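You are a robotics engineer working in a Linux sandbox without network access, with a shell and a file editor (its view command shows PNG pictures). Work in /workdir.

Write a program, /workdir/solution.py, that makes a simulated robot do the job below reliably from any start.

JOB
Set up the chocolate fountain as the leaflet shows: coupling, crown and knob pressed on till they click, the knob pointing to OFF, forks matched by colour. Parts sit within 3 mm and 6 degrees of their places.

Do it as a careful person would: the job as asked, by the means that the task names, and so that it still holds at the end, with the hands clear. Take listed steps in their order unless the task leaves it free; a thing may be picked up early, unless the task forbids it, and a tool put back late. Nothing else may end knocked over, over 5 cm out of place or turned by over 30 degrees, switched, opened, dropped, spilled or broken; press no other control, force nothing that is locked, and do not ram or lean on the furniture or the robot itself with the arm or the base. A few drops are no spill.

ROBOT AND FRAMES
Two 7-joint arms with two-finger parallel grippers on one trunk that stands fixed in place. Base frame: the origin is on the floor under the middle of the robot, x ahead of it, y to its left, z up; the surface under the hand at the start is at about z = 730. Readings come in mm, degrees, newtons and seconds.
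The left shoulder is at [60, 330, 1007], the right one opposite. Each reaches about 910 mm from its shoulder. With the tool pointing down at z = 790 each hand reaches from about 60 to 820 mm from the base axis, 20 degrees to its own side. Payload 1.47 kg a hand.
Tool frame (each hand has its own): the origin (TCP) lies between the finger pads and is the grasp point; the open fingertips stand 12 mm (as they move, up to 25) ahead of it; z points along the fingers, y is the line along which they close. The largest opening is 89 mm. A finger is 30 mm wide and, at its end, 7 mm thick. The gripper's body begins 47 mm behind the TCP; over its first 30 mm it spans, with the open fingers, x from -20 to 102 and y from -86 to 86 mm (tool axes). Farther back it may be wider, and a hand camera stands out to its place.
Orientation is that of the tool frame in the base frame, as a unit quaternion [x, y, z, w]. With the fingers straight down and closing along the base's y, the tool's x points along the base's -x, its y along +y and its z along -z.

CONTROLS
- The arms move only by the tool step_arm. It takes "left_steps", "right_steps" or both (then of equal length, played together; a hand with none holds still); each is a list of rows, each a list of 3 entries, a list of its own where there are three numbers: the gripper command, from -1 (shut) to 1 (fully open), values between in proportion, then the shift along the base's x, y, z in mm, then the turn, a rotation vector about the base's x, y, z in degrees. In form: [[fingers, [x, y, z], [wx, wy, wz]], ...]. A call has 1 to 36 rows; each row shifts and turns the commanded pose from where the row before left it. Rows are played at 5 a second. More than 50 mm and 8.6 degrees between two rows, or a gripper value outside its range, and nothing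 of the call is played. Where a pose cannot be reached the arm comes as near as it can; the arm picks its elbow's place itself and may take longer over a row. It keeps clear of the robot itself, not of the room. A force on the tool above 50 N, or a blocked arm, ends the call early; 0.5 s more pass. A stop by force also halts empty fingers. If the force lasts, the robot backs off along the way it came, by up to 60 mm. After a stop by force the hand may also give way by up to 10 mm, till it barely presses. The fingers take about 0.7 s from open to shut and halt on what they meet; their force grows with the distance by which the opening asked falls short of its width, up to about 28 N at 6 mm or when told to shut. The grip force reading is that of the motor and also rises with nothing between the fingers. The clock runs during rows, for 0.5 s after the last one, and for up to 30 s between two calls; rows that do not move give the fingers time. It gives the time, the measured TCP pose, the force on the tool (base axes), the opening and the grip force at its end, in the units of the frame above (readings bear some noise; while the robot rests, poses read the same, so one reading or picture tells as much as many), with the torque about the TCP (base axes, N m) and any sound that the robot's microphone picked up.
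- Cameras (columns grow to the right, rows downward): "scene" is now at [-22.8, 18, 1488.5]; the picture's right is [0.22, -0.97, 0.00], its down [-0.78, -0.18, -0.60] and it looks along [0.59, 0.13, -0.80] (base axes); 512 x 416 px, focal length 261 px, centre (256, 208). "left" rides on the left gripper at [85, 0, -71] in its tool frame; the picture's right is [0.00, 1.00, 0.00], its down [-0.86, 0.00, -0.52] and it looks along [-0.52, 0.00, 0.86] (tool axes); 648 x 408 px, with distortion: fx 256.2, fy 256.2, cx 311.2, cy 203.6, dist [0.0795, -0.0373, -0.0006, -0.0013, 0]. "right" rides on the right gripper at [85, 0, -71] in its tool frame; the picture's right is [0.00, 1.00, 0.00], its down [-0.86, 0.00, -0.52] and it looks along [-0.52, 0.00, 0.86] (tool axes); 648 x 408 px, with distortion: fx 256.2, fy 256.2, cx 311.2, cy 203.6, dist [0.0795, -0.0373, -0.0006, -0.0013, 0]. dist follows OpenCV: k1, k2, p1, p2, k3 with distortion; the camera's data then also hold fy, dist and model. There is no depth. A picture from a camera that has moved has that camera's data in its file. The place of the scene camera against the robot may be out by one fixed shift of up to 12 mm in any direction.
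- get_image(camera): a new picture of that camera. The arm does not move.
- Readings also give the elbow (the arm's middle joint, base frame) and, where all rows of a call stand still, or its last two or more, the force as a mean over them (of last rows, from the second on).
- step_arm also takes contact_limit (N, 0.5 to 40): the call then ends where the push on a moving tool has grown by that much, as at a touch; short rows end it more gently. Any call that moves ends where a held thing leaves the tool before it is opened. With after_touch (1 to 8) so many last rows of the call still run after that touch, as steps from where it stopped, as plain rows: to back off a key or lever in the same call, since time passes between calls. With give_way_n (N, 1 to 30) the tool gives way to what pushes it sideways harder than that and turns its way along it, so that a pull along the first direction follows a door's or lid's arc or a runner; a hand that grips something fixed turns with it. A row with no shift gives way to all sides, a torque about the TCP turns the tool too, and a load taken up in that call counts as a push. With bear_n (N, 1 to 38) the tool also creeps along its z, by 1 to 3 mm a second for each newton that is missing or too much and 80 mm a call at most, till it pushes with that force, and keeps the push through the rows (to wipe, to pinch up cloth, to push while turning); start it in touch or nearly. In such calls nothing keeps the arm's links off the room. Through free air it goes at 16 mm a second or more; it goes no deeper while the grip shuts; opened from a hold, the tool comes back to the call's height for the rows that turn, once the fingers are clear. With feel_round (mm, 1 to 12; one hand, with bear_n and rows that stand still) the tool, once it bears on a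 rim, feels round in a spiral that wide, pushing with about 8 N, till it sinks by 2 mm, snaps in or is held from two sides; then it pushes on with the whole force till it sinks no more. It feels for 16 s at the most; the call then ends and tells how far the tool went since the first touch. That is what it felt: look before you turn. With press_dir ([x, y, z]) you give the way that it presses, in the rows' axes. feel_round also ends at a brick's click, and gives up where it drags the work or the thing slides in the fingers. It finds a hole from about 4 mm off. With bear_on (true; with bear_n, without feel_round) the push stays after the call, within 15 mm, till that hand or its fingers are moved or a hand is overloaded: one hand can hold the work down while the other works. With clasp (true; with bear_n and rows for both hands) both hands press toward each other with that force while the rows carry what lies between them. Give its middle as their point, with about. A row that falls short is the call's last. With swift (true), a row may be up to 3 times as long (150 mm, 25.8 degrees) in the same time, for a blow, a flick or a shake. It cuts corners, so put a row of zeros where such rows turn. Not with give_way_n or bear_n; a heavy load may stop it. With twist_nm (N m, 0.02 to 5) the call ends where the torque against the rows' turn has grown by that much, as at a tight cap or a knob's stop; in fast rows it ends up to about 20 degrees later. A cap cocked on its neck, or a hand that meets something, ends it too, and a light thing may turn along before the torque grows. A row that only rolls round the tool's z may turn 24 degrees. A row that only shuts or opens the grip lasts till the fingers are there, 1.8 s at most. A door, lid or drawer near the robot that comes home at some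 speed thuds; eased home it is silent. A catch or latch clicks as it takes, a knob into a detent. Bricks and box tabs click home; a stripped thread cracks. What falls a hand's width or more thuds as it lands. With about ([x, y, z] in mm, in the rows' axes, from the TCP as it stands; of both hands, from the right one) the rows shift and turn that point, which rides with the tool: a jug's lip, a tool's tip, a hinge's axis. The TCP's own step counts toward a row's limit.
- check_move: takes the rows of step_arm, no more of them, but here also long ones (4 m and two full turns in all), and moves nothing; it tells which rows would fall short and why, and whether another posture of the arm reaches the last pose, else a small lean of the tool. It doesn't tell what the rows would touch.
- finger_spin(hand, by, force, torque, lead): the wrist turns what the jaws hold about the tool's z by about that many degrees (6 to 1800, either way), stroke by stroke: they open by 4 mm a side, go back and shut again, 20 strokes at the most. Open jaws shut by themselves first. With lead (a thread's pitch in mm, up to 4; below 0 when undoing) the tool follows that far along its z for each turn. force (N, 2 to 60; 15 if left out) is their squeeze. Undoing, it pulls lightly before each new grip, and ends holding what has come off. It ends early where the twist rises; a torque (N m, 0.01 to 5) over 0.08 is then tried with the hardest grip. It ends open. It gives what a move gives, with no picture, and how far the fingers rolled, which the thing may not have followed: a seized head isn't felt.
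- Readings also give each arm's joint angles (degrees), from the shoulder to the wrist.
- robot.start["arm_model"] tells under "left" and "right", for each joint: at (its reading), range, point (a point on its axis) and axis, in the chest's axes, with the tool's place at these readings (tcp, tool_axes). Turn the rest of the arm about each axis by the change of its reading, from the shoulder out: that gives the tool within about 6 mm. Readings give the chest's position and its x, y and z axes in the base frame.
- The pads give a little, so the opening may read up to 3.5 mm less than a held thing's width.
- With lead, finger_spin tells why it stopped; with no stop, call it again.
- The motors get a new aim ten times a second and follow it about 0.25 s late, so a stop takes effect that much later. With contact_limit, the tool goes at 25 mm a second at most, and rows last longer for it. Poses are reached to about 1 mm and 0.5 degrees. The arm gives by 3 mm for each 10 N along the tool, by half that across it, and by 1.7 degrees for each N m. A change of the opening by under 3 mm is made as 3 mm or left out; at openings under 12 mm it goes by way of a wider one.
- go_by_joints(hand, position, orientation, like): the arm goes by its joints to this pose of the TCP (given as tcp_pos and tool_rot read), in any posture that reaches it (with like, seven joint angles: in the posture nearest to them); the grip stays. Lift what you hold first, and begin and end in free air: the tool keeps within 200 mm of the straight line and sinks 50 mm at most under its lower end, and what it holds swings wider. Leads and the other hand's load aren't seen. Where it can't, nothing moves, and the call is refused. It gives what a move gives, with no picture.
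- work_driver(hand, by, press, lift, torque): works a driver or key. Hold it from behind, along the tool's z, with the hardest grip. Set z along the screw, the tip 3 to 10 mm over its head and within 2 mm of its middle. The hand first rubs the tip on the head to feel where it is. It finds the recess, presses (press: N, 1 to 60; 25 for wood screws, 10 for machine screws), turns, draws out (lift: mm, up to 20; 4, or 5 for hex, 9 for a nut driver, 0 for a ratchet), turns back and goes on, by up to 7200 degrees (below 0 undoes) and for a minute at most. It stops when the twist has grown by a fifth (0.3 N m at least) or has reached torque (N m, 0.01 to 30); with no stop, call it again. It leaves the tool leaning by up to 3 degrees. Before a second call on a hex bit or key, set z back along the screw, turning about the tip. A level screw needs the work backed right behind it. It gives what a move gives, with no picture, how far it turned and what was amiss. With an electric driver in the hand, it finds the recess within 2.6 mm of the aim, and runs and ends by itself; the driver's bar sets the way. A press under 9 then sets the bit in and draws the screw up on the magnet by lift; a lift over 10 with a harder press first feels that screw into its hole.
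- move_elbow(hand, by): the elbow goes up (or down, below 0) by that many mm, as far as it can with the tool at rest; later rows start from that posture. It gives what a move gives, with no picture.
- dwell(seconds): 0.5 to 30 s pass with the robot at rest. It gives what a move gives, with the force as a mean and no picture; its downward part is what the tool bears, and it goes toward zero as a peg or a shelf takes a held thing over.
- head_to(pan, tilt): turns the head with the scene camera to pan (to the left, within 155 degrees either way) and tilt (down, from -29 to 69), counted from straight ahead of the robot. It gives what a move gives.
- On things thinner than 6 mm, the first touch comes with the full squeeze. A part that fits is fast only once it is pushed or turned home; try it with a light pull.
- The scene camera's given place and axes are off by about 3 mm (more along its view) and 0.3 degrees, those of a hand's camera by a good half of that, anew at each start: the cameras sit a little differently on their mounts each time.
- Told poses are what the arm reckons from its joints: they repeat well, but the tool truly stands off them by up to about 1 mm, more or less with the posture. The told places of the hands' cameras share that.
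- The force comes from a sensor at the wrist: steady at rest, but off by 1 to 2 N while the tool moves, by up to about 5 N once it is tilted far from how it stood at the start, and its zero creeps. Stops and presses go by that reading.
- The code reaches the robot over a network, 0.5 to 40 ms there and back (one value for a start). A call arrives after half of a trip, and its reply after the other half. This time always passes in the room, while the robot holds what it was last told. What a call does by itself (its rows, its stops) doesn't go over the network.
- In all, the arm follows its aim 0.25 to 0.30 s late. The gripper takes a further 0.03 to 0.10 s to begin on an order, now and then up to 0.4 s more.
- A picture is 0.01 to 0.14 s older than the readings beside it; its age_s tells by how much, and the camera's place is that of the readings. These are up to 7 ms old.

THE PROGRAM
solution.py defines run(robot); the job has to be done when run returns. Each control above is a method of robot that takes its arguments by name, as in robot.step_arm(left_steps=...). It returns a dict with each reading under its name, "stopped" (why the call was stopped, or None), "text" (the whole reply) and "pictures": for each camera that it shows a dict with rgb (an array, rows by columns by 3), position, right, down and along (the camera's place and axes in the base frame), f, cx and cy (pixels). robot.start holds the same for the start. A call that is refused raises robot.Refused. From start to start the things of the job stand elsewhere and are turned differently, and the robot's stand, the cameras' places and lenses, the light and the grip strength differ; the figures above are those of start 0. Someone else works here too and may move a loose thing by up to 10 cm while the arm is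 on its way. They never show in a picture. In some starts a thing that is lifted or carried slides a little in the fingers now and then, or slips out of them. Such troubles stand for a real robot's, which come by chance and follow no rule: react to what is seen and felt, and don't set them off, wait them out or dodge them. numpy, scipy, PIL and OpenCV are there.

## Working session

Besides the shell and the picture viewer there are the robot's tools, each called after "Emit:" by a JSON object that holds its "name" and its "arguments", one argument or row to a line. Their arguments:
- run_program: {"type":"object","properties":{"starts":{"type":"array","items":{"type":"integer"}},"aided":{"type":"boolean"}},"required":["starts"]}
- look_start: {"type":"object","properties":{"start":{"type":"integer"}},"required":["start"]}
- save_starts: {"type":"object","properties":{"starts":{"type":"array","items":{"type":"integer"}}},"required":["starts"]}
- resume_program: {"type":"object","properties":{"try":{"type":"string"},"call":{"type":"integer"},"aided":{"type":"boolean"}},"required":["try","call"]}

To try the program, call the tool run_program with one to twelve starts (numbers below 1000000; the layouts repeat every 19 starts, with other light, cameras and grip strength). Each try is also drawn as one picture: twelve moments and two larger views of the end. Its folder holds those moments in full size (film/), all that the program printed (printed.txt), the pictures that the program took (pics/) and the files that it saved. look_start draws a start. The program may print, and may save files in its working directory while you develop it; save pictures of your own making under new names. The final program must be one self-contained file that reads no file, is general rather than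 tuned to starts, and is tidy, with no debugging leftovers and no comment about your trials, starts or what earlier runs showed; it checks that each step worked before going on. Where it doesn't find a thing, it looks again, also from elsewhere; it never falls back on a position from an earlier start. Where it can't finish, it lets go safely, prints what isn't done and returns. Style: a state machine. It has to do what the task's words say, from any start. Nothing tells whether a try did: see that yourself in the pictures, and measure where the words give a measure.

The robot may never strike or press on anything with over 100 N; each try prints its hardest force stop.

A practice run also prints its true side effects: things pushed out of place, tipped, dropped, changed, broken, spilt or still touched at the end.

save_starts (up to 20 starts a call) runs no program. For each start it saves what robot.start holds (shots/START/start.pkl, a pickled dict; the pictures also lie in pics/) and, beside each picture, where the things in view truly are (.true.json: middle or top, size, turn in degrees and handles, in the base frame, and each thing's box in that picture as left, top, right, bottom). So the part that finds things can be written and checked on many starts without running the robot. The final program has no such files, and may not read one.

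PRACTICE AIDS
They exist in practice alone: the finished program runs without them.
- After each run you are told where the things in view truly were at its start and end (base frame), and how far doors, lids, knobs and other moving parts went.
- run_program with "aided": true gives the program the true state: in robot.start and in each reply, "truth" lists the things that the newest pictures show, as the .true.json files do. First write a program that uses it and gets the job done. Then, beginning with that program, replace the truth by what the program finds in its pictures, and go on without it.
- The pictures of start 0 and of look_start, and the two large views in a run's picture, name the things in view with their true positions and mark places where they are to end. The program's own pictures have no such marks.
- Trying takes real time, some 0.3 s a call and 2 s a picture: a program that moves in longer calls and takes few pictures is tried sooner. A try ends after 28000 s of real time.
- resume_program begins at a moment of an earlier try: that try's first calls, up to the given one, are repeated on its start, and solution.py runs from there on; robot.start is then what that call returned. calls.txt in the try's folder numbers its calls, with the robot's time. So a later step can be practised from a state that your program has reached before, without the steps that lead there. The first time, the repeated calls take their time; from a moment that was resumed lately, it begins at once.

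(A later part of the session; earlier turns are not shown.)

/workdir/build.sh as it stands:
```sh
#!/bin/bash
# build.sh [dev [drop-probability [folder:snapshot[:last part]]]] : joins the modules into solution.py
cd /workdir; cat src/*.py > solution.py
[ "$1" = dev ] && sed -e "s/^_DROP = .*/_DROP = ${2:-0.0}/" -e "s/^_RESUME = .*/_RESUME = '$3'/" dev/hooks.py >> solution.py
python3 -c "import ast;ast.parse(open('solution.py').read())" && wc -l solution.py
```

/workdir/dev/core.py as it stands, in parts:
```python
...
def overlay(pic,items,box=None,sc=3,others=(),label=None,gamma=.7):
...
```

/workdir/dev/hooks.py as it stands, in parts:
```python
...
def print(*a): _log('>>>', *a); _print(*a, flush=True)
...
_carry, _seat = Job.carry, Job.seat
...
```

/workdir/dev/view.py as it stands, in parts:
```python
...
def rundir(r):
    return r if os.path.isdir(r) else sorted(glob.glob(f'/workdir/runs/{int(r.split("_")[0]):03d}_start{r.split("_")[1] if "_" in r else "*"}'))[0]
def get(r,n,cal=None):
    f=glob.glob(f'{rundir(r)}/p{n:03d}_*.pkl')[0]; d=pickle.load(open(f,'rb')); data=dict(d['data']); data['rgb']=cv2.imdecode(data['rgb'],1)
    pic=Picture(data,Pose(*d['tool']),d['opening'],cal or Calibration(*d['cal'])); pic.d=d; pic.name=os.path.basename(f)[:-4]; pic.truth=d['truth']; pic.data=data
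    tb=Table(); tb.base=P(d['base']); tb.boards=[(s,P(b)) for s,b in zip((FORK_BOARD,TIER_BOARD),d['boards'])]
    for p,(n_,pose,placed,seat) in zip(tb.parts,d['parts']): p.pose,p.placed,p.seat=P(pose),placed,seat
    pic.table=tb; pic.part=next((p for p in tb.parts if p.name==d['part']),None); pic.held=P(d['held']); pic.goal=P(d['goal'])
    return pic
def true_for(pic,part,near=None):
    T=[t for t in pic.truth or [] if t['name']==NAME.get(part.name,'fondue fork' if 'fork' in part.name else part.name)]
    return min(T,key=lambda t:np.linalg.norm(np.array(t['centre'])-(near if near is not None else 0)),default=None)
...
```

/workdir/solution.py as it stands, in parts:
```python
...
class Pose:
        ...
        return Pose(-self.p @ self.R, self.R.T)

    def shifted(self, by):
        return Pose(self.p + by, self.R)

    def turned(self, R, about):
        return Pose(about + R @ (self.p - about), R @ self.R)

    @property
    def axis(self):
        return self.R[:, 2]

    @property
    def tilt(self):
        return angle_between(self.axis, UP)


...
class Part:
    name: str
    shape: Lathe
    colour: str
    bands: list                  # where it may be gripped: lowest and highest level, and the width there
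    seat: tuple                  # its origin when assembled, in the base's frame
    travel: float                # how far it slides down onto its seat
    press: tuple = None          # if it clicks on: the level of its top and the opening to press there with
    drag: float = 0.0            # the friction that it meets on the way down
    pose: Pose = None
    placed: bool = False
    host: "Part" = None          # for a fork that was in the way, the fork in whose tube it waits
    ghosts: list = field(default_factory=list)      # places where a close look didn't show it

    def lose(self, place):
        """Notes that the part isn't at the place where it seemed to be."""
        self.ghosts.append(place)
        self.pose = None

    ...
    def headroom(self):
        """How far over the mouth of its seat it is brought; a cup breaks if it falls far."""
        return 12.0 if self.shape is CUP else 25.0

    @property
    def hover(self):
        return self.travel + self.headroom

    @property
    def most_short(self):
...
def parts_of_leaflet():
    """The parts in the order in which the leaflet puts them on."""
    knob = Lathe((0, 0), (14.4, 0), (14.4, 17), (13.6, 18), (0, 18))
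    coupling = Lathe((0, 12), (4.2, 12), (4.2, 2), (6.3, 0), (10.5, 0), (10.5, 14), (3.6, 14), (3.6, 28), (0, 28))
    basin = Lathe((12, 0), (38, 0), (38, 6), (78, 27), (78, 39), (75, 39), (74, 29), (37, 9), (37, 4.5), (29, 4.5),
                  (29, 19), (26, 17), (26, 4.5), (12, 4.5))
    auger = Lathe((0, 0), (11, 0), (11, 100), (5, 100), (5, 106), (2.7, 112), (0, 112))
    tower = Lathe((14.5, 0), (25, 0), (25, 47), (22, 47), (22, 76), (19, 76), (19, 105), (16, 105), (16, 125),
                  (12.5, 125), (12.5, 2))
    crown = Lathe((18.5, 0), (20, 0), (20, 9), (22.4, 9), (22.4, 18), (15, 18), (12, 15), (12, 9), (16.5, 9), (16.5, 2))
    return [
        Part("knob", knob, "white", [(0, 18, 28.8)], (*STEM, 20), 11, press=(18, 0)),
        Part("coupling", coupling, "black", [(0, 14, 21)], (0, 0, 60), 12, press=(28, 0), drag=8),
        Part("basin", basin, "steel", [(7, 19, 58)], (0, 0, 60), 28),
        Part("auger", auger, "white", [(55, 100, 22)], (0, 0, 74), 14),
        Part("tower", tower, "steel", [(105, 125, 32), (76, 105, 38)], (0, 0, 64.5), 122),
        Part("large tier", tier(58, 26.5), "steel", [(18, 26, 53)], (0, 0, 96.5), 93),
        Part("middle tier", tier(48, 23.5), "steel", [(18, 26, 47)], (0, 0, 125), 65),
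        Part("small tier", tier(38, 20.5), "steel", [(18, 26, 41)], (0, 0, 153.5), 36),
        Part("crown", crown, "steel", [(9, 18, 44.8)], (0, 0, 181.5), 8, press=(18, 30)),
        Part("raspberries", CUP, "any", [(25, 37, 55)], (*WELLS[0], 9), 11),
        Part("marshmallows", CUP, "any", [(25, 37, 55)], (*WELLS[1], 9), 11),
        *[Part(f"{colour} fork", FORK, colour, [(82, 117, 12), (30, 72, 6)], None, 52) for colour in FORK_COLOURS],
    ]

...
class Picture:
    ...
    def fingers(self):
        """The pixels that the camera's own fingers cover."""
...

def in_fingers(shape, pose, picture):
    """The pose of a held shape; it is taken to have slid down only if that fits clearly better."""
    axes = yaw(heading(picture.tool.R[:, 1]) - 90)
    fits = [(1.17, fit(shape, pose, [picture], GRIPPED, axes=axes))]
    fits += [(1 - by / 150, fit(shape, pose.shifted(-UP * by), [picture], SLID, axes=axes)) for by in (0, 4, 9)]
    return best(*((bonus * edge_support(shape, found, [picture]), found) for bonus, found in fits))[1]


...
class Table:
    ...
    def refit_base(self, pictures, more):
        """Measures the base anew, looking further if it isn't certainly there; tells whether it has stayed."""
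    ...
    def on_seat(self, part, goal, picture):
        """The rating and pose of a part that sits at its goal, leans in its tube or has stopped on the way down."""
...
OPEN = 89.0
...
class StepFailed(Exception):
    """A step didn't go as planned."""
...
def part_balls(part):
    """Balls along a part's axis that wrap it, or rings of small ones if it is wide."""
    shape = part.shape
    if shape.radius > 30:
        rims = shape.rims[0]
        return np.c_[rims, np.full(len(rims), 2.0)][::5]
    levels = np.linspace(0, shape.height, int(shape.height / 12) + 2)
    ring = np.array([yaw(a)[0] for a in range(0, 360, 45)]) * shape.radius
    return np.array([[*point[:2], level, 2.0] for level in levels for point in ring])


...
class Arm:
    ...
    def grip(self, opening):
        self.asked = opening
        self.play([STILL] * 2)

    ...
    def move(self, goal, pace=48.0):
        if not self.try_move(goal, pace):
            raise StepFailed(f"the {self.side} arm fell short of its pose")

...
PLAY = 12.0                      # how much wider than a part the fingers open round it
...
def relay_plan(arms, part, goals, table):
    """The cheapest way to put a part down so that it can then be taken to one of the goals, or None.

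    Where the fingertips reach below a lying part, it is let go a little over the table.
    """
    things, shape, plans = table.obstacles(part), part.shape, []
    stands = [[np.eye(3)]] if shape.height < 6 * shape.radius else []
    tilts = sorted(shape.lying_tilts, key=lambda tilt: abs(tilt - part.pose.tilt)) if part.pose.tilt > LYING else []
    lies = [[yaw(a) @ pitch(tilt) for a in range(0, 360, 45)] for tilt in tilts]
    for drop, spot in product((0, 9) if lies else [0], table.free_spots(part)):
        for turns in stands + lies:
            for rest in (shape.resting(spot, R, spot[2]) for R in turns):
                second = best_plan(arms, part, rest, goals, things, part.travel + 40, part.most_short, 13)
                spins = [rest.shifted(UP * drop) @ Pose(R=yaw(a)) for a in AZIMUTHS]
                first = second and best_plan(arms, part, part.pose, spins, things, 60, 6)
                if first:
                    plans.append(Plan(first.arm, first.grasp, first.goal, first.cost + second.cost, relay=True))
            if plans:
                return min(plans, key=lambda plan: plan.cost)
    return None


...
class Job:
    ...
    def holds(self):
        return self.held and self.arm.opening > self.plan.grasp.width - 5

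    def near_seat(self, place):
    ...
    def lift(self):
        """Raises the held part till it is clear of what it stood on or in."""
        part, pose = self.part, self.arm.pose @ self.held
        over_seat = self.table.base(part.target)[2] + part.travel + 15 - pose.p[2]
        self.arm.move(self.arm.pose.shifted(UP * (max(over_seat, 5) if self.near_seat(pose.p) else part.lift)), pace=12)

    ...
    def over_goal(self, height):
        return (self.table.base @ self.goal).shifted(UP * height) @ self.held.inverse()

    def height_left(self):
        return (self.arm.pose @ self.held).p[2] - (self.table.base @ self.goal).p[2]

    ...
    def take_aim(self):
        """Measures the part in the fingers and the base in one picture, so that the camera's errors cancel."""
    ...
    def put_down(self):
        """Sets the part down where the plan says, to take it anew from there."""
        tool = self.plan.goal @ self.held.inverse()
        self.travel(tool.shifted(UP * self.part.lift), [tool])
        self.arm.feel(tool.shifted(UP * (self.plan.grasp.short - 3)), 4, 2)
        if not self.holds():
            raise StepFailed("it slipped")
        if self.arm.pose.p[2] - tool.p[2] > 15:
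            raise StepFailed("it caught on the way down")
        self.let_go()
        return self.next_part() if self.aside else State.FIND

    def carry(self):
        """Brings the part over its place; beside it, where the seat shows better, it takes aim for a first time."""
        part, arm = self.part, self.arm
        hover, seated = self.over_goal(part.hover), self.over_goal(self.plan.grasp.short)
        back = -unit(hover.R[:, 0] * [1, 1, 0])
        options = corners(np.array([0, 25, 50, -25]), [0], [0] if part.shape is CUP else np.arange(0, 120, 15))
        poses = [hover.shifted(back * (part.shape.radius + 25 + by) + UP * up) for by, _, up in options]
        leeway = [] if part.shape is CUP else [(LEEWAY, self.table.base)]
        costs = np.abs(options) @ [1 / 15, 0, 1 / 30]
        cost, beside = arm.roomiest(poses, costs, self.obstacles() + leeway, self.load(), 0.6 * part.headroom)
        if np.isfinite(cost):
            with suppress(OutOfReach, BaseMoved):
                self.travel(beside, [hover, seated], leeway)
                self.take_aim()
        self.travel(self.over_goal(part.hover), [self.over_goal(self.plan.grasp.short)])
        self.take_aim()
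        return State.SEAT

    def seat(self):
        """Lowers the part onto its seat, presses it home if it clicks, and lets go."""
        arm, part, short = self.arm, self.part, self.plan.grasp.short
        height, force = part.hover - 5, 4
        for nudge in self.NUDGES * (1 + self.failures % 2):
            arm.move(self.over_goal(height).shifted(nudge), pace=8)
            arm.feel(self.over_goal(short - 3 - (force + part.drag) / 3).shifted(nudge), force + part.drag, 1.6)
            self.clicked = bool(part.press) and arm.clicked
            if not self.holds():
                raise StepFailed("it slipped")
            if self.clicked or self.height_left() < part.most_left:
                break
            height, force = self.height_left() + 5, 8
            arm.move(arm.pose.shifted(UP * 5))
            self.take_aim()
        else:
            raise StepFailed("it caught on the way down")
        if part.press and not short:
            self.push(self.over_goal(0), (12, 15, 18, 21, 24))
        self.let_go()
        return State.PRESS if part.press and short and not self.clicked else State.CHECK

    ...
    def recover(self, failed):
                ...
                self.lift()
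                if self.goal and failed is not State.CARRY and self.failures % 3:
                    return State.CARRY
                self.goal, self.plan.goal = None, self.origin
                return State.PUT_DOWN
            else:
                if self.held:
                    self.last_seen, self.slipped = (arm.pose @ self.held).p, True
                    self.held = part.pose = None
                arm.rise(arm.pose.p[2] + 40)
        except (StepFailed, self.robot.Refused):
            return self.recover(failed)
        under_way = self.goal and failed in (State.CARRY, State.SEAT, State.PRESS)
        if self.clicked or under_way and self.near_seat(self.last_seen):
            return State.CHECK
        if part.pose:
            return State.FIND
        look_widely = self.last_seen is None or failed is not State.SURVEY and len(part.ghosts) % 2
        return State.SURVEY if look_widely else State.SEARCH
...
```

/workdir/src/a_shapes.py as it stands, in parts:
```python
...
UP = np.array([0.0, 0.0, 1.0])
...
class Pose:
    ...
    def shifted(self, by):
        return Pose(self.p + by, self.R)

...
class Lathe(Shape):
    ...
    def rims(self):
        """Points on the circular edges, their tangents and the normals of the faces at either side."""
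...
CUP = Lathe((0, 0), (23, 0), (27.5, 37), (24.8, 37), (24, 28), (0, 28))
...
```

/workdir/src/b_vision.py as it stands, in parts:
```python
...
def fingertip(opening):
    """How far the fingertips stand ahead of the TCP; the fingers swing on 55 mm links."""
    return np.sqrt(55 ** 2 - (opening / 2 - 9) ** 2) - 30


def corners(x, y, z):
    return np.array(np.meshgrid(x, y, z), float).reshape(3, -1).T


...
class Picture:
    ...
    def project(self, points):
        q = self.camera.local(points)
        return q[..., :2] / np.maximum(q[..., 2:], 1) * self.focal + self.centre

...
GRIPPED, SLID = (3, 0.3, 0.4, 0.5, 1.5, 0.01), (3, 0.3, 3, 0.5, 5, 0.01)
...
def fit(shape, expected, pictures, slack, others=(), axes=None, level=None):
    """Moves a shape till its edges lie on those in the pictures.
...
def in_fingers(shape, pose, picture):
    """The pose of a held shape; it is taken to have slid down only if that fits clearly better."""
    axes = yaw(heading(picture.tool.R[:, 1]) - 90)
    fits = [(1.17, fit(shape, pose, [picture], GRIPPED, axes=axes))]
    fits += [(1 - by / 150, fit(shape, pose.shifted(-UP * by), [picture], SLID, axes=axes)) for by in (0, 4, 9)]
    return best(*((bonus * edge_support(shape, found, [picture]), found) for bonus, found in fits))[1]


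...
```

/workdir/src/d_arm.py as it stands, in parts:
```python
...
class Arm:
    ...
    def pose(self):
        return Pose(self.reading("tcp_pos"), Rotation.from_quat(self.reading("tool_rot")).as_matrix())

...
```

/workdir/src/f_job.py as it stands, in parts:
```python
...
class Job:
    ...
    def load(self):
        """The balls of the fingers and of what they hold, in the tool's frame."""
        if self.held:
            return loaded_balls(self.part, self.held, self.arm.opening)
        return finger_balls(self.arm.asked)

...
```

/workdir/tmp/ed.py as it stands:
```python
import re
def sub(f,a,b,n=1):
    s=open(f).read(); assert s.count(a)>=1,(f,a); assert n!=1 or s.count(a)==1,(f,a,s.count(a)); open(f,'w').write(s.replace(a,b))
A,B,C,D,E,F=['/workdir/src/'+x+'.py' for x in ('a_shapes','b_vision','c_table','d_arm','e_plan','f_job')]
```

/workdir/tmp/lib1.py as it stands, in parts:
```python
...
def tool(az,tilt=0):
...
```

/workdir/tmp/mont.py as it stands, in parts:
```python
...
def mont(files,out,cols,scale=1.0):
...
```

```bash
cd /workdir && awk '/^CARRY tower \[#220/,0' runs/026_start222/log.txt | grep -v "left 2\|aim held" | cut -c1-235 | sed -n 12,75p; cd dev; python3 view.py 026_222 f 3 41 42 43 44 45 62
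```

```text
   #258 446s step r {'contact_limit': 8.0} p[591.2  69.3 921.1] F[-0.1  0.2  1.1] o37.3 j[-7, 37, 56, 102, -72, 43, 75] ['stopped in row 8 (right hand): TOUCH']
>>> tower: it caught on the way down
CARRY tower [#261 p62 451s real 953s]
SEAT tower [#267 p64 456s real 966s]
   #269 464s step r {'contact_limit': 4.0} p[586.6  68.3 985. ] F[-1.8 -0.2 -0.4] o31.7 j[-10, 32, 62, 100, -63, 47, 68] 
   #270 471s step r {'contact_limit': 4.0} p[587.5  69.3 942.2] F[-1.1  0.1  1. ] o31.1 j[-8, 34, 57, 102, -68, 43, 72] ['stopped in row 31 (right hand): TOUCH']
>>> tower: it slipped
CHECK tower [#271 p64 472s real 1007s]
   on_seat 0.23 off[ 0.8 -1.9 -0.1] t1.5
   on_seat 0.24 off[-0.6  0.4 -0.1] t0.9
>>> tower: it doesn't sit at its place
SEARCH tower [#276 p66 477s real 1016s]
   search tower 0.00 [553.   47.1 845. ] t72.3 err[ 31.  -16.9  -8. ] tt54 4s
   None
SURVEY tower [#288 p70 488s real 1039s]
   search tower 0.00 [394.6 462.2 769.6] t92.0 err[-127.4  398.2  -83.4] tt54 12s
   search tower 0.00 [391.1 439.1 783.8] t99.7 err[-130.9  375.1  -69.2] tt54 6s
>>> tower: it isn't in sight
SURVEY tower [#322 p82 534s real 1134s]
   search tower 0.14 [473.3  40.8 791.5] t131.4 err[-48.7 -23.2 -61.5] tt54 10s
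   search tower 0.04 [518.9  72.7 867.9] t49.2 err[-3.1  8.7 14.9] tt54 6s
>>> tower: it isn't in sight
SURVEY tower [#354 p94 609s real 1250s]
   search tower 0.19 [469.6  40.6 812.6] t180.0 err[-52.4 -23.4 -40.4] tt54 11s
   search tower 0.00 [562.7  71.3 868.1] t86.3 err[40.7  7.3 15.1] tt54 6s
   base[593.2  72.2 730.2] -3.1 err[-0.2  0.4] [array([603.2, 371.3]), array([ 599.6, -244.3])] [Calibration(shift=array([ 0.9, -0.4, -0.2]), warmth=np.float32(0.50152826)), Calibration(shift=array([ 1.3, -1.3, -1. ]), warmth=np.float3
   tower [470  41 813] t180; large tier [ 686 -189  753] t0; middle tier [ 522 -212  753] t0; small tier [ 517 -425  743] t0; crown [ 512 -308  749] t0; raspberries [647 487 760] t0; marshmallows [416 435 749] t0; green fork [728 286 8
FIND tower [#386 p106 672s real 1353s]
   search tower 0.17 [493.4  40.7 816.7] t135.1 err[-28.6 -23.3 -36.3] tt54 2s
   search tower 0.00 [578.  107.2 881.9] t16.3 err[56.  43.2 28.9] tt54 3s
   recognise tower 0.17 [493.4  40.7 816.7] t135.1 err[-28.6 -23.3 -36.3] tt54 5s
>>> tower: it isn't where it was
SURVEY tower [#395 p110 716s real 1399s]
   search tower 0.12 [ 756.2 -140.1  804.5] t38.3 err[ 234.2 -204.1  -48.5] tt54 12s
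   search tower 0.00 [535.5 116.7 840.6] t132.1 err[ 13.5  52.7 -12.4] tt54 7s
>>> tower: it isn't in sight
SURVEY tower [#429 p122 759s real 1490s]
   search tower 0.14 [465.4  88.3 859.4] t40.2 err[-56.6  24.3   6.4] tt54 10s
   search tower 0.03 [520.1  72.9 865.2] t49.1 err[-1.9  8.9 12.2] tt54 6s
>>> tower: it isn't in sight
SURVEY tower [#461 p134 827s real 1598s]
   search tower 0.00 [395.2 406.8 780.6] t92.4 err[-126.8  342.8  -72.4] tt54 12s
   search tower 0.00 [396.3 432.2 774.8] t88.4 err[-125.7  368.2  -78.2] tt54 7s
>>> tower: it isn't in sight
SURVEY tower [#493 p146 892s real 1699s]
   search tower 0.24 [ 911.7 -238.8  762.1] t83.3 err[ 389.7 -302.8  -90.9] tt54 13s
   search tower 0.01 [519.4  72.  866.9] t49.2 err[-2.6  8.  13.9] tt54 8s
   base[593.3  72.2 729.8] -3.1 err[-0.2  0.4] [array([603.2, 371.3]), array([ 599.6, -244.3])] [Calibration(shift=array([ 0.9, -0.4, -0.2]), warmth=np.float32(0.50152826)), Calibration(shift=array([ 1.3, -1.3, -1. ]), warmth=np.float3
   tower [ 912 -239  762] t83; large tier [ 685 -189  753] t0; middle tier [ 522 -212  753] t0; small tier [ 517 -424  743] t0; crown [ 512 -308  749] t0; raspberries [647 487 760] t0; marshmallows [416 435 749] t0; green fork [729 285
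FIND tower [#525 p158 962s real 1801s]
   search tower 0.00 None 0s
   search tower 0.08 [ 804.8 -193.   756. ] t99.4 err[ 282.8 -257.   -97. ] tt54 1s
   recognise tower 0.08 [ 804.8 -193.   756. ] t99.4 err[ 282.8 -257.   -97. ] tt54 2s
>>> tower: it isn't where it was
SEARCH tower [#536 p162 1011s real 1851s]
   search tower 0.13 [499.3   3.5 805.4] t134.3 err[-22.7 -60.5 -47.6] tt54 5s
   None
SURVEY tower [#550 p166 1026s real 1877s]
   search tower 0.15 [404.2 382.3 778. ] t110.0 err[-117.8  318.3  -75. ] tt54 12s
   search tower 0.00 [611.6  43.2 848.8] t101.0 err[ 89.6 -20.8  -4.2] tt54 8s
   base[593.1  72.2 730.2] -3.1 err[-0.4  0.4] [array([603.2, 371.3]), array([ 599.6, -244.3])] [Calibration(shift=array([ 0.9, -0.4, -0.2]), warmth=np.float32(0.50152826)), Calibration(shift=array([ 1.3, -1.3, -1. ]), warmth=np.float3
   tower [404 382 778] t110; large tier [ 685 -189  753] t0; middle tier [ 522 -212  753] t0; small tier [ 517 -425  743] t0; crown [ 512 -308  749] t0; raspberries [647 487 760] t0; marshmallows [416 435 749] t0; green fork [729 285 8
FIND tower [#584 p178 1073s real 1971s]
   search tower 0.08 [395.  366.4 801.6] t60.9 err[-127.   302.4  -51.4] tt54 1s
```

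View /workdir/tmp/a.png

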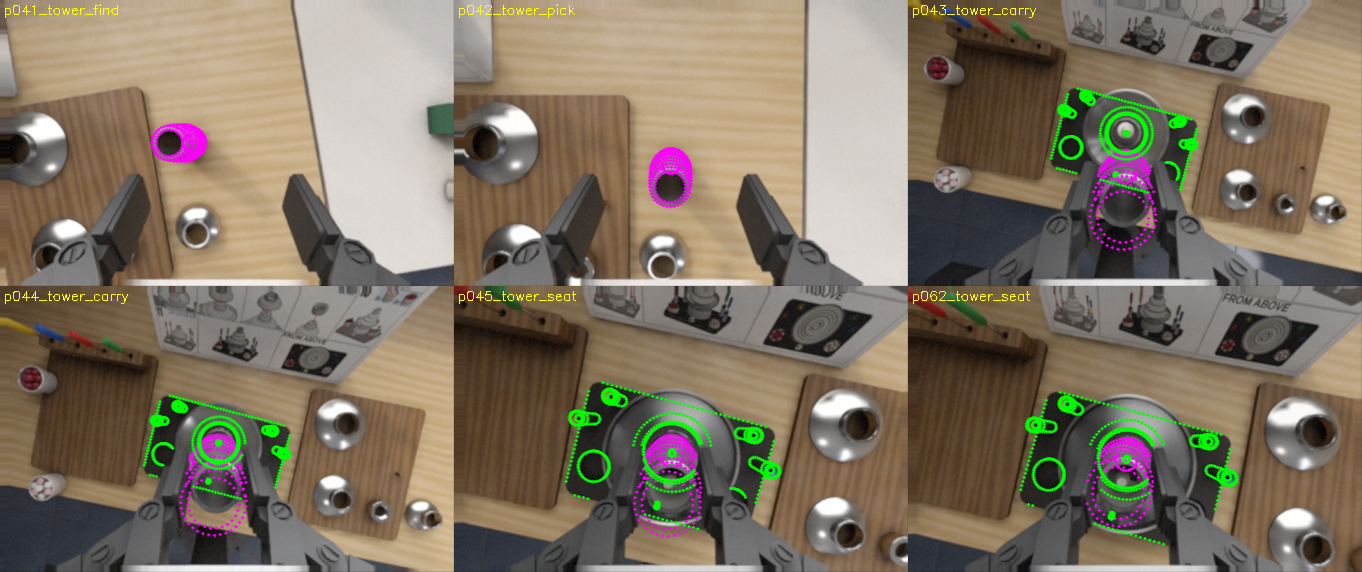

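```bash
cd /workdir/dev && cat > tslide.py <<'EOF'
# in-hand fit on stored aided pictures: as it came, and with the expected pose set higher (as after a slide)
from view import *
import collections
def items():
    f='/workdir/tmp/slide_items.pkl'
    if os.path.exists(f): return pickle.load(open(f,'rb'))
    out=[]
    for d in sorted(glob.glob('/workdir/runs/02[1-6]_start*')+glob.glob('/workdir/runs/01[5789]_start*')):
        for f_ in sorted(glob.glob(d+'/p*_carry.pkl')+glob.glob(d+'/p*_seat.pkl')):
            x=pickle.load(open(f_,'rb'))
            if x['truth'] and x['held']: out.append((d,int(os.path.basename(f_)[1:4]),x['part']))
    pickle.dump(out,open(f,'wb')); return out
def case(d,n):
    pic=get(d,n); part=pic.part; exp=pic.tool@pic.held; tr=true_for(pic,part,exp(part.shape.middle))
    if not tr: return None
    dz={'raspberries':2.7,'marshmallows':2.7,'basin':-.7}.get(part.name,0)
    return pic,part,exp,np.array(tr['centre'])-dz*UP,tr
if __name__=='__main__':
    I=items(); print(len(I),collections.Counter(i[2] for i in I))
    for d,n,_ in I:
        c=case(d,n)
        if c:
            pic,part,exp,true,tr=c; e=exp(part.shape.middle)-true
            if np.linalg.norm(e)>3.5: print(d[14:],n,part.name,e.round(1),tr['tilt'],pic.opening)
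EOF
OMP_NUM_THREADS=1 timeout 550 python3 tslide.py | awk 'NR==1 || !($1=="026_start222" && $2>46 && $2<61)'
```

```text
843 Counter({'tower': 78, 'knob': 63, 'basin': 60, 'auger': 60, 'coupling': 59, 'large tier': 58, 'crown': 58, 'raspberries': 57, 'small tier': 55, 'middle tier': 53, 'green fork': 53, 'marshmallows': 51, 'blue fork': 51, 'red fork': 45, 'yellow fork': 42})
015_start12 75 large tier [0.8 0.1 7.7] 0 51.1
015_start12 117 green fork [ 4.   1.6 21.4] 1 12.0
015_start12 118 green fork [ 8.4  1.4 11.7] 4 12.0
015_start12 119 green fork [11.9  2.1 10.7] 9 12.0
015_start12 120 green fork [13.8  2.6 11.1] 9 12.0
015_start12 121 green fork [15.5  3.  10.7] 10 12.0
015_start14 93 green fork [3.3 0.3 2.1] 2 11.9
017_start198 102 green fork [ 15.2 -10.8 -52.3] 99 12.0
017_start198 103 green fork [ 16.3 -10.4 -58.4] 101 12.0
017_start198 156 blue fork [-3.8  0.2  0.1] 3 12.0
017_start198 157 blue fork [-3.6  0.2 -0.6] 4 12.0
017_start198 158 blue fork [-3.5 -0.5 -0.5] 4 12.0
017_start203 89 crown [-0.2 -0.4 -9.9] 179 44.9
017_start203 90 crown [ 0.8  0.6 -5.4] 175 44.9
017_start203 134 red fork [ 1.  -0.6  3.4] 1 12.5
021_start210 122 red fork [ 1.9  0.6 21.1] 2 12.4
021_start210 123 red fork [ 3.   0.7 21.5] 3 12.4
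021_start212 104 blue fork [ 1.4 -0.4  3.4] 1 12.5
021_start212 105 blue fork [ 0.7 -0.   3.9] 1 12.5
021_start215 109 blue fork [ 2.  -1.4 31.2] 2 11.9
021_start215 110 blue fork [ 9.4 -2.8 31.5] 3 11.9
025_start217 97 raspberries [ 1.2 -0.9  5.6] 0 54.4
026_start220 123 blue fork [ 0.3 -0.9  3.4] 1 12.2
026_start220 125 blue fork [-1.5 -0.7  3.2] 2 12.2
026_start222 43 tower [ 0.4  0.1 19.6] 1 37.3
026_start222 44 tower [ 0.5 -0.5 20.5] 1 37.3
026_start222 45 tower [ 0.4 -0.1 19.6] 1 37.3
026_start222 46 tower [ 1.6  0.3 19.7] 0 37.3
026_start222 61 tower [ 1.8  1.5 19.4] 1 37.3
026_start222 62 tower [ 1.8  1.  20.1] 1 37.3
026_start222 63 tower [ 0.4 -0.4 28.1] 2 31.7
026_start222 64 tower [ 1.1  0.6 27.5] 2 31.7
026_start226 45 auger [ 1.3 -0.1  3.4] 1 21.6
```

```bash
cd /workdir/tmp && python3 - <<'EOF'
from ed import *
sub(B,'''    fits += [(1 - by / 150, fit(shape, pose.shifted(-UP * by), [picture], SLID, axes=axes)) for by in (0, 4, 9)]
''','''    tips = picture.tool(corners([-11, 11], [0], [fingertip(picture.opening)]))
    for by in np.arange(0, max(pose(shape.rims[0])[:, 2].max() - tips[:, 2].min(), 9), 4):
        fits.append((1 - min(by, 12) / 150, fit(shape, pose.shifted(-UP * by), [picture], SLID, axes=axes)))
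''')
EOF
cd ../dev && cat > t1.py <<'EOF'
from tslide import *
import core
half=int(sys.argv[1]); R=[]
for d,n,name in items()[half::2]:
    c=case(d,n)
    if not c: continue
    pic,part,exp,true,tr=c
    if tr['tilt']>20 or d.endswith('026_start222') and 47<n<61: continue
    base=exp.shifted(UP*(true-exp(part.shape.middle))[2]) if abs((true-exp(part.shape.middle))[2])>5 else exp
    tips=pic.tool(corners([-11,11],[0],[fingertip(pic.opening)]))[:,2].min()
    ups=[0]+([10,20,30] if part.shape.height>50 else [7])
    for up in ups:
        e=in_fingers(part.shape,base.shifted(UP*up),pic)(part.shape.middle)-true
        R.append((d[14:],n,'fork' if 'fork' in name else 'tier' if 'tier' in name else 'cup' if part.shape is CUP else name,up,e))
pickle.dump(R,open(f'/workdir/tmp/sl{half}.pkl','wb'))
EOF
cat > t1s.py <<'EOF'
import pickle,numpy as np,collections
np.set_printoptions(suppress=True,precision=1)
R=sum((pickle.load(open(f'/workdir/tmp/sl{h}.pkl','rb')) for h in (0,1)),[])
G=collections.defaultdict(list)
for d,n,k,up,e in R: G[k,up].append((d,n,e))
for (k,up),v in sorted(G.items()):
    E=np.array([x[2] for x in v]); bad=[x for x in v if abs(x[2][2])>4.5]
    print(k,up,len(v),'bad z',len(bad),'xy95',np.percentile(np.hypot(E[:,0],E[:,1]),95).round(1),' '.join(f'{d[:3]}_{d[9:]}:{n}({e[2]:.0f})' for d,n,e in bad[:5]))
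EOF
export OMP_NUM_THREADS=1; (timeout 570 python3 t1.py 0 &) ; timeout 570 python3 t1.py 1; while pgrep -f "t1.py" >/dev/null; do sleep 1; done; python3 t1s.py
```

```text
auger 0 60 bad z 0 xy95 1.4 
auger 10 60 bad z 24 xy95 2.0 015_12:55(11) 015_14:37(11) 015_17:42(11) 017_199:38(11) 017_200:45(5)
auger 20 60 bad z 16 xy95 2.0 015_14:37(5) 015_17:42(12) 017_202:71(21) 021_209:52(20) 025_216:37(5)
auger 30 60 bad z 12 xy95 2.0 015_14:37(5) 015_17:42(11) 021_215:45(6) 025_216:37(6) 025_218:43(30)
basin 0 60 bad z 0 xy95 1.6 
basin 7 60 bad z 0 xy95 1.6 
coupling 0 59 bad z 0 xy95 1.5 
coupling 7 59 bad z 19 xy95 3.0 015_14:25(7) 017_202:59(6) 021_211:27(7) 021_212:31(8) 021_214:27(6)
crown 0 56 bad z 0 xy95 1.1 
crown 7 56 bad z 2 xy95 1.2 017_204:103(7) 015_12:100(7)
cup 0 108 bad z 0 xy95 1.8 
cup 7 108 bad z 0 xy95 1.8 
fork 0 189 bad z 0 xy95 3.8 
fork 10 189 bad z 118 xy95 4.0 015_12:117(10) 015_12:119(10) 015_14:92(8) 015_14:98(10) 015_14:104(11)
fork 20 189 bad z 103 xy95 3.4 015_12:119(16) 015_12:121(-12) 015_14:92(7) 015_14:98(20) 015_14:104(20)
fork 30 189 bad z 93 xy95 4.1 015_14:92(8) 015_14:98(22) 015_14:104(30) 015_14:112(6) 015_14:117(6)
knob 0 63 bad z 0 xy95 1.4 
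knob 7 63 bad z 0 xy95 1.6 
tier 0 166 bad z 0 xy95 1.2 
tier 7 166 bad z 0 xy95 1.3 
tower 0 65 bad z 0 xy95 1.3 
tower 10 65 bad z 4 xy95 1.4 026_222:45(10) 026_222:47(10) 026_222:61(10) 026_222:62(10)
tower 20 65 bad z 3 xy95 1.5 017_199:44(-26) 026_222:61(20) 026_222:62(20)
tower 30 65 bad z 4 xy95 1.3 017_199:44(-27) 026_222:61(30) 026_222:63(-5) 026_222:62(30)
```

```bash
cd /workdir/dev && cat > t2.py <<'EOF'
from tslide import *
ims=[]
for r,n in [('015_12',55),('015_14',37),('017_202',71),('025_218',43),('026_222',43),('026_222',45),('026_222',62),('017_199',44),('015_14',98),('021_215',109),('021_210',122),('015_14',25)]:
    pic,part,exp,true,tr=case(rundir(r),n); pose=exp.shifted(true-exp(part.shape.middle))
    c=pic.project(pose(UP*(part.shape.height-20))); box=(c[0]-75,c[1]-75,c[0]+75,c[1]+75)
    ims.append(overlay(pic,[],box,2,label=f'{r}:{n}'))
    ims.append(overlay(pic,[(part.shape,pose)],box,2,label=part.name))
mont(ims,'/workdir/tmp/a.png',6,1)
EOF
OMP_NUM_THREADS=1 python3 t2.py; cd ..; for f in runs/01[5-9]_start*/log.txt runs/02*_start*/log.txt; do awk -v f=$(basename $(dirname $f)) '/^SEAT/{p=$2" "$3} /^   left /{ if ($2>4.5 && p!=last) {printf "%s %s %s; ", f, p, $2; last=p} }' $f; done | sed 's/\[#[0-9]*//g; s/_start/_/g' | tr ';' '\n' | grep -v "coupling\|knob\|crown" | tr '\n' ';'
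```

```text
 015_12 large tier 6.8; 015_12 green fork 10.3; 015_14 green fork 53.6; 015_14 red fork 49.1; 016_21 middle tier 26.5; 016_21 raspberries  8.9; 016_21 marshmallows  7.8; 016_22 middle tier 26.1; 016_23 marshmallows  8.2; 016_25 raspberries  7.3; 016_25 marshmallows  6.9; 016_26 raspberries  7.9; 016_26 marshmallows  5.5; 017_198 blue fork 50.9; 017_208 raspberries  8.0; 021_210 red fork 20.9; 021_211 marshmallows  7.0; 021_212 marshmallows  7.4; 021_213 raspberries  7.8; 021_213 green fork 45.9; 021_215 blue fork 31.3; 024_29 auger  11.3; 025_216 raspberries  7.2; 025_217 raspberries  8.6; 025_218 raspberries  5.8; 026_219 marshmallows  8.2; 026_220 blue fork 49.3; 026_222 tower  21.0; 026_222 tower  20.4; 026_225 marshmallows  7.3; 026_226 raspberries  7.9; ;
```

View /workdir/tmp/a.png

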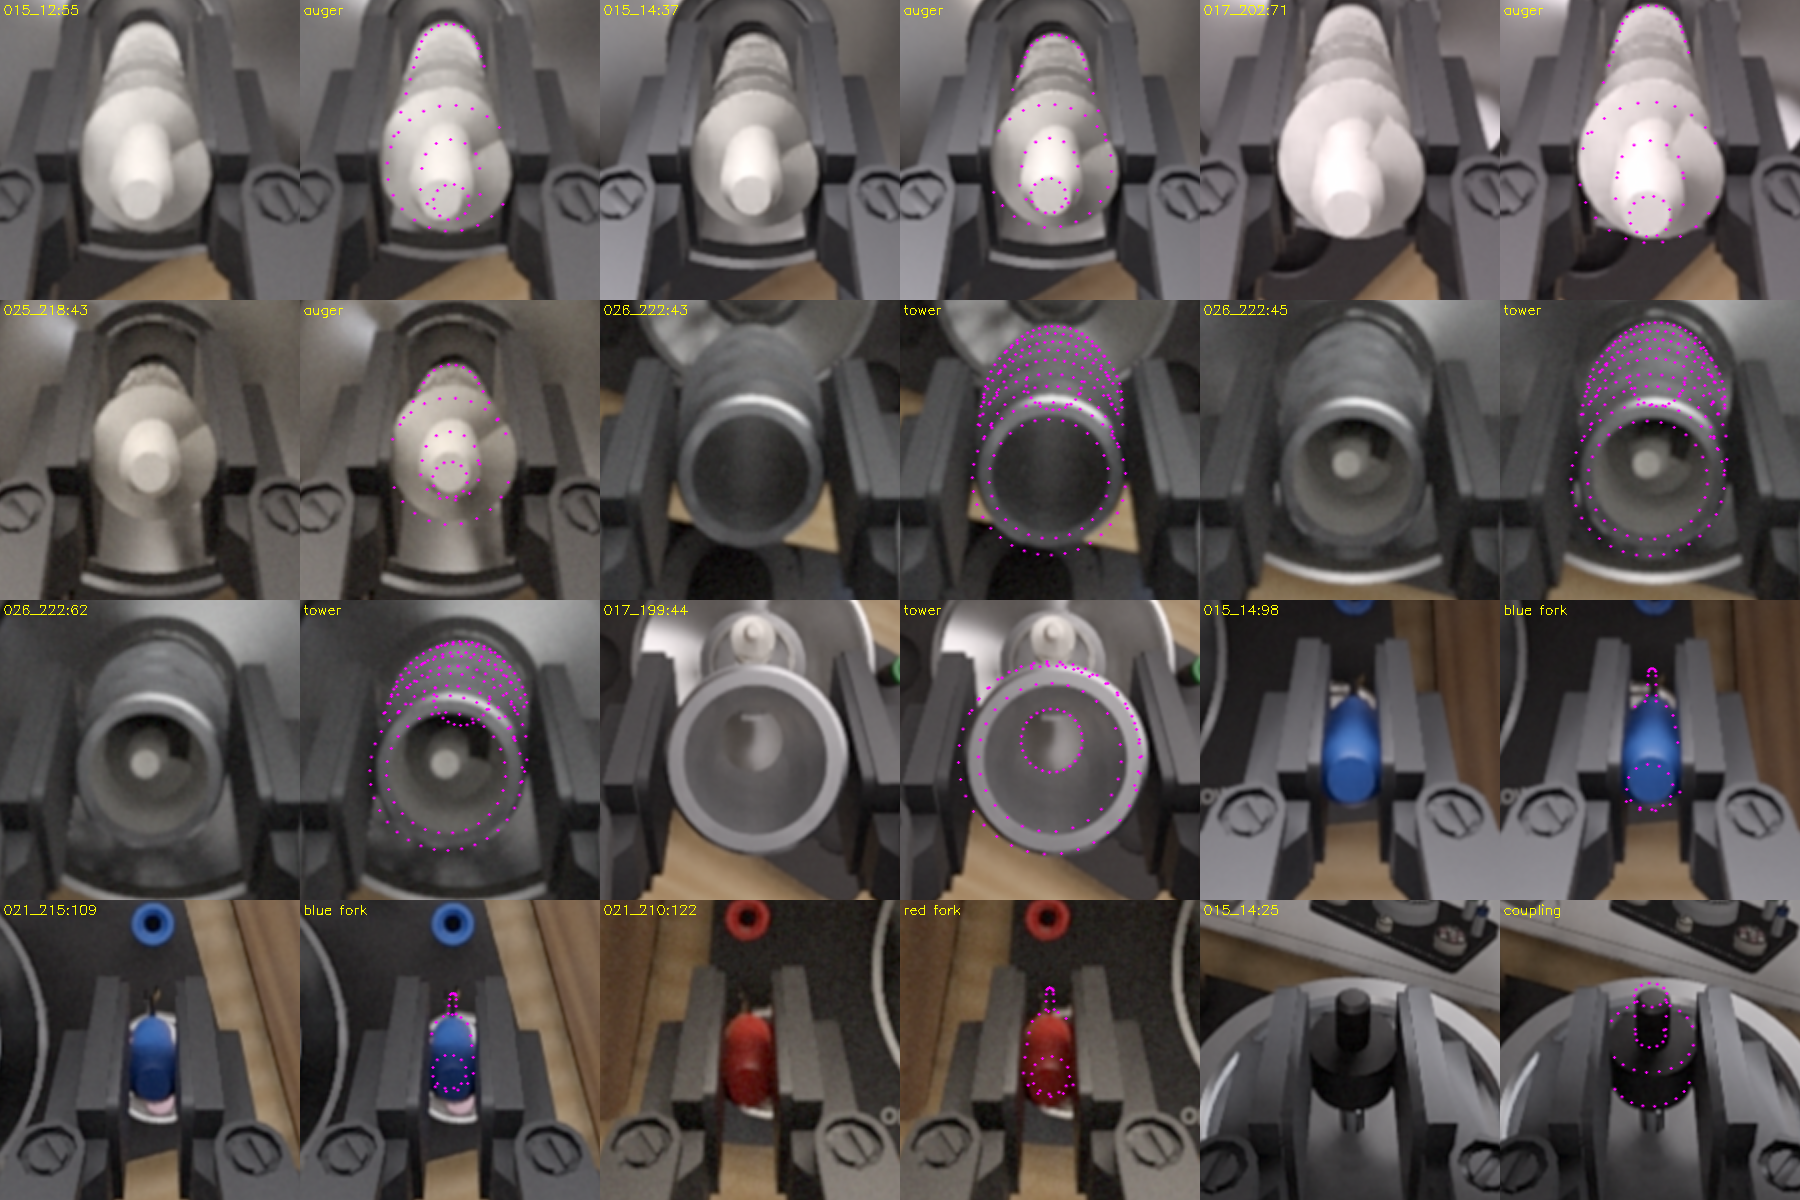

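```bash
cd /workdir/tmp && python3 - <<'EOF'
from ed import *
sub(A,'''        """How far over the mouth of its seat it is brought; a cup breaks if it falls far."""
        return 12.0 if self.shape is CUP else 25.0
''','''        """How far over the mouth of its seat it is brought; a cup breaks if it falls far."""
        return 12.0 if self.shape is CUP else 25.0 + self.sag

    @property
    def sag(self):
        """How much lower than it seems it may hang; a tall part shows end on, so that a slide is hard to see."""
        return 20.0 if self.shape.height > 100 else 0.0
''')
sub(A,'''    drag: float = 0.0            # the friction that it meets on the way down
''','''    drag: float = 0.0            # the friction that it meets on the way down
    neck: float = np.inf         # its width above the bands, where the fingers catch it if it slides
''')
sub(A,'''press=(28, 0), drag=8),''','''press=(28, 0), drag=8, neck=7),''')
sub(A,'''(0, 0, 74), 14),''','''(0, 0, 74), 14, neck=7),''')
sub(A,'''    @property
    def lift(self):''','''    @property
    def narrowest(self):
        return min(self.neck, *(width for _, _, width in self.bands))

    @property
    def lift(self):''')
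sub(B,'''    tips = picture.tool(corners([-11, 11], [0], [fingertip(picture.opening)]))
    for by in np.arange(0, max(pose(shape.rims[0])[:, 2].max() - tips[:, 2].min(), 9), 4):
''','''    for by in np.arange(0, max(longest_slide(shape, pose, picture.tool, picture.opening), 9), 4):
''')
sub(B,'''def in_fingers(shape, pose, picture):''','''def longest_slide(shape, pose, tool, opening):
    """How far a held shape can slide down before it leaves the fingers."""
    return pose(shape.rims[0])[:, 2].max() - tool(corners([-11, 11], [0], [fingertip(opening)]))[:, 2].min()


def in_fingers(shape, pose, picture):''')
sub(D,'''    levels = np.linspace(0, shape.height, int(shape.height / 12) + 2)''','''    levels = np.linspace(-part.sag, shape.height, int(shape.height / 10) + 2)''')
for f in (E,F):
    s=open(f).read().replace('part.travel + 40','part.hover + 15'); open(f,'w').write(s)
sub(F,'''        return self.held and self.arm.opening > self.plan.grasp.width - 5
''','''        return self.held and self.arm.opening > self.part.narrowest - 4

    def may_have_slid(self, by):
        return by < longest_slide(self.part.shape, self.arm.pose @ self.held, self.arm.pose, self.arm.opening)
''')
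sub(F,'''self.table.base(part.target)[2] + part.travel + 15 - pose.p[2]''','''self.table.base(part.target)[2] + part.hover - pose.p[2]''')
sub(F,'''        if self.arm.pose.p[2] - tool.p[2] > 15:
''','''        early = self.arm.pose.p[2] - tool.p[2]
        if early > 15 and not self.may_have_slid(early):
''')
sub(F,'''self.load(), 0.6 * part.headroom)''','''self.load(), min(0.7 * part.headroom, 15))''')
sub(F,'''        """Lowers the part onto its seat, presses it home if it clicks, and lets go."""
        arm, part, short = self.arm, self.part, self.plan.grasp.short
        height, force = part.hover - 5, 4
        for nudge in self.NUDGES * (1 + self.failures % 2):
            arm.move(self.over_goal(height).shifted(nudge), pace=8)
''','''        """Lowers the part onto its seat, presses it home if it clicks, and lets go.

        A part that stops early at one height, however it is nudged, has slid in the fingers and is down.
        """
        arm, part, short = self.arm, self.part, self.plan.grasp.short
        height, force, stops = part.hover - 5, 4, []
        for nudge in self.NUDGES * (1 + self.failures % 2):
            if stops:
                arm.move(arm.pose.shifted(UP * 5))
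                self.take_aim()
                height, force = self.height_left(), 8
            arm.move(self.over_goal(height).shifted(nudge), pace=8)
''')
sub(F,'''            height, force = self.height_left() + 5, 8
            arm.move(arm.pose.shifted(UP * 5))
            self.take_aim()
        else:
            raise StepFailed("it caught on the way down")
''','''            stops.append(arm.pose.p[2])
        else:
            if np.ptp(stops[-5:]) > 2.5 or not self.may_have_slid(self.height_left()):
                raise StepFailed("it caught on the way down")
''')
sub(F,'''                    self.held = part.pose = None
                arm.rise''','''                    self.held = part.pose = None
                    arm.grip(min(arm.opening + PLAY, OPEN))
                arm.rise''')
EOF
cd .. && ./build.sh && awk '{ if (length($0) > 120) print FNR": "$0 }' solution.py | cut -c1-175; cd dev; cat > t1.py <<'EOF'
from view import *
import collections
R=collections.defaultdict(list)
for f in sorted(glob.glob('/workdir/runs/02[456]_start*/p*_check.pkl')):
    if not any(k in f for k in ('auger','tower','raspb','marsh','basin','large','middle','small')): continue
    pic=get(os.path.dirname(f),int(os.path.basename(f)[1:4])); t=pic.table; part=pic.part
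    if not pic.goal or 'start222' in f and part.name=='tower': continue
    t.refit_base([pic],[(part.shape,t.base@pic.goal)])
    for down in (0,8,14):
        goal=(t.base@pic.goal).shifted(-UP*down); r,pose=t.on_seat(part,goal,pic); off=pose(part.shape.middle)-goal(part.shape.middle)
        R[part.name,down].append((r,r>.3 and np.linalg.norm(off[:2])<3 and abs(off[2])<4 and pose.tilt<6))
for k,v in R.items(): print(k,len(v),'pass',sum(x[1] for x in v),np.percentile([x[0] for x in v],[0,50,100]))
EOF
OMP_NUM_THREADS=1 timeout 550 python3 t1.py
```

```text
2279 solution.py
('basin', 0) 15 pass 15 [0.58 0.67 0.73]
('basin', 8) 15 pass 15 [0.37 0.45 0.5 ]
('basin', 14) 15 pass 15 [0.41 0.48 0.52]
('auger', 0) 15 pass 15 [0.54 0.59 0.64]
('auger', 8) 15 pass 15 [0.38 0.51 0.65]
('auger', 14) 15 pass 11 [0.35 0.43 0.59]
('tower', 0) 14 pass 14 [0.49 0.56 0.65]
('tower', 8) 14 pass 13 [0.43 0.48 0.58]
('tower', 14) 14 pass 9 [0.36 0.4  0.47]
('large tier', 0) 14 pass 14 [0.65 0.71 0.76]
('large tier', 8) 14 pass 12 [0.43 0.55 0.61]
('large tier', 14) 14 pass 8 [0.44 0.49 0.57]
('middle tier', 0) 14 pass 14 [0.56 0.61 0.68]
('middle tier', 8) 14 pass 13 [0.45 0.51 0.55]
('middle tier', 14) 14 pass 8 [0.35 0.42 0.47]
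('small tier', 0) 14 pass 14 [0.46 0.55 0.61]
('small tier', 8) 14 pass 12 [0.48 0.52 0.56]
('small tier', 14) 14 pass 10 [0.38 0.42 0.53]
('raspberries', 0) 14 pass 14 [0.76 0.79 0.81]
('raspberries', 8) 14 pass 9 [0.49 0.6  0.71]
('raspberries', 14) 14 pass 5 [0.4  0.5  0.57]
('marshmallows', 0) 13 pass 13 [0.75 0.79 0.81]
('marshmallows', 8) 13 pass 10 [0.44 0.57 0.71]
('marshmallows', 14) 13 pass 13 [0.32 0.51 0.55]
```

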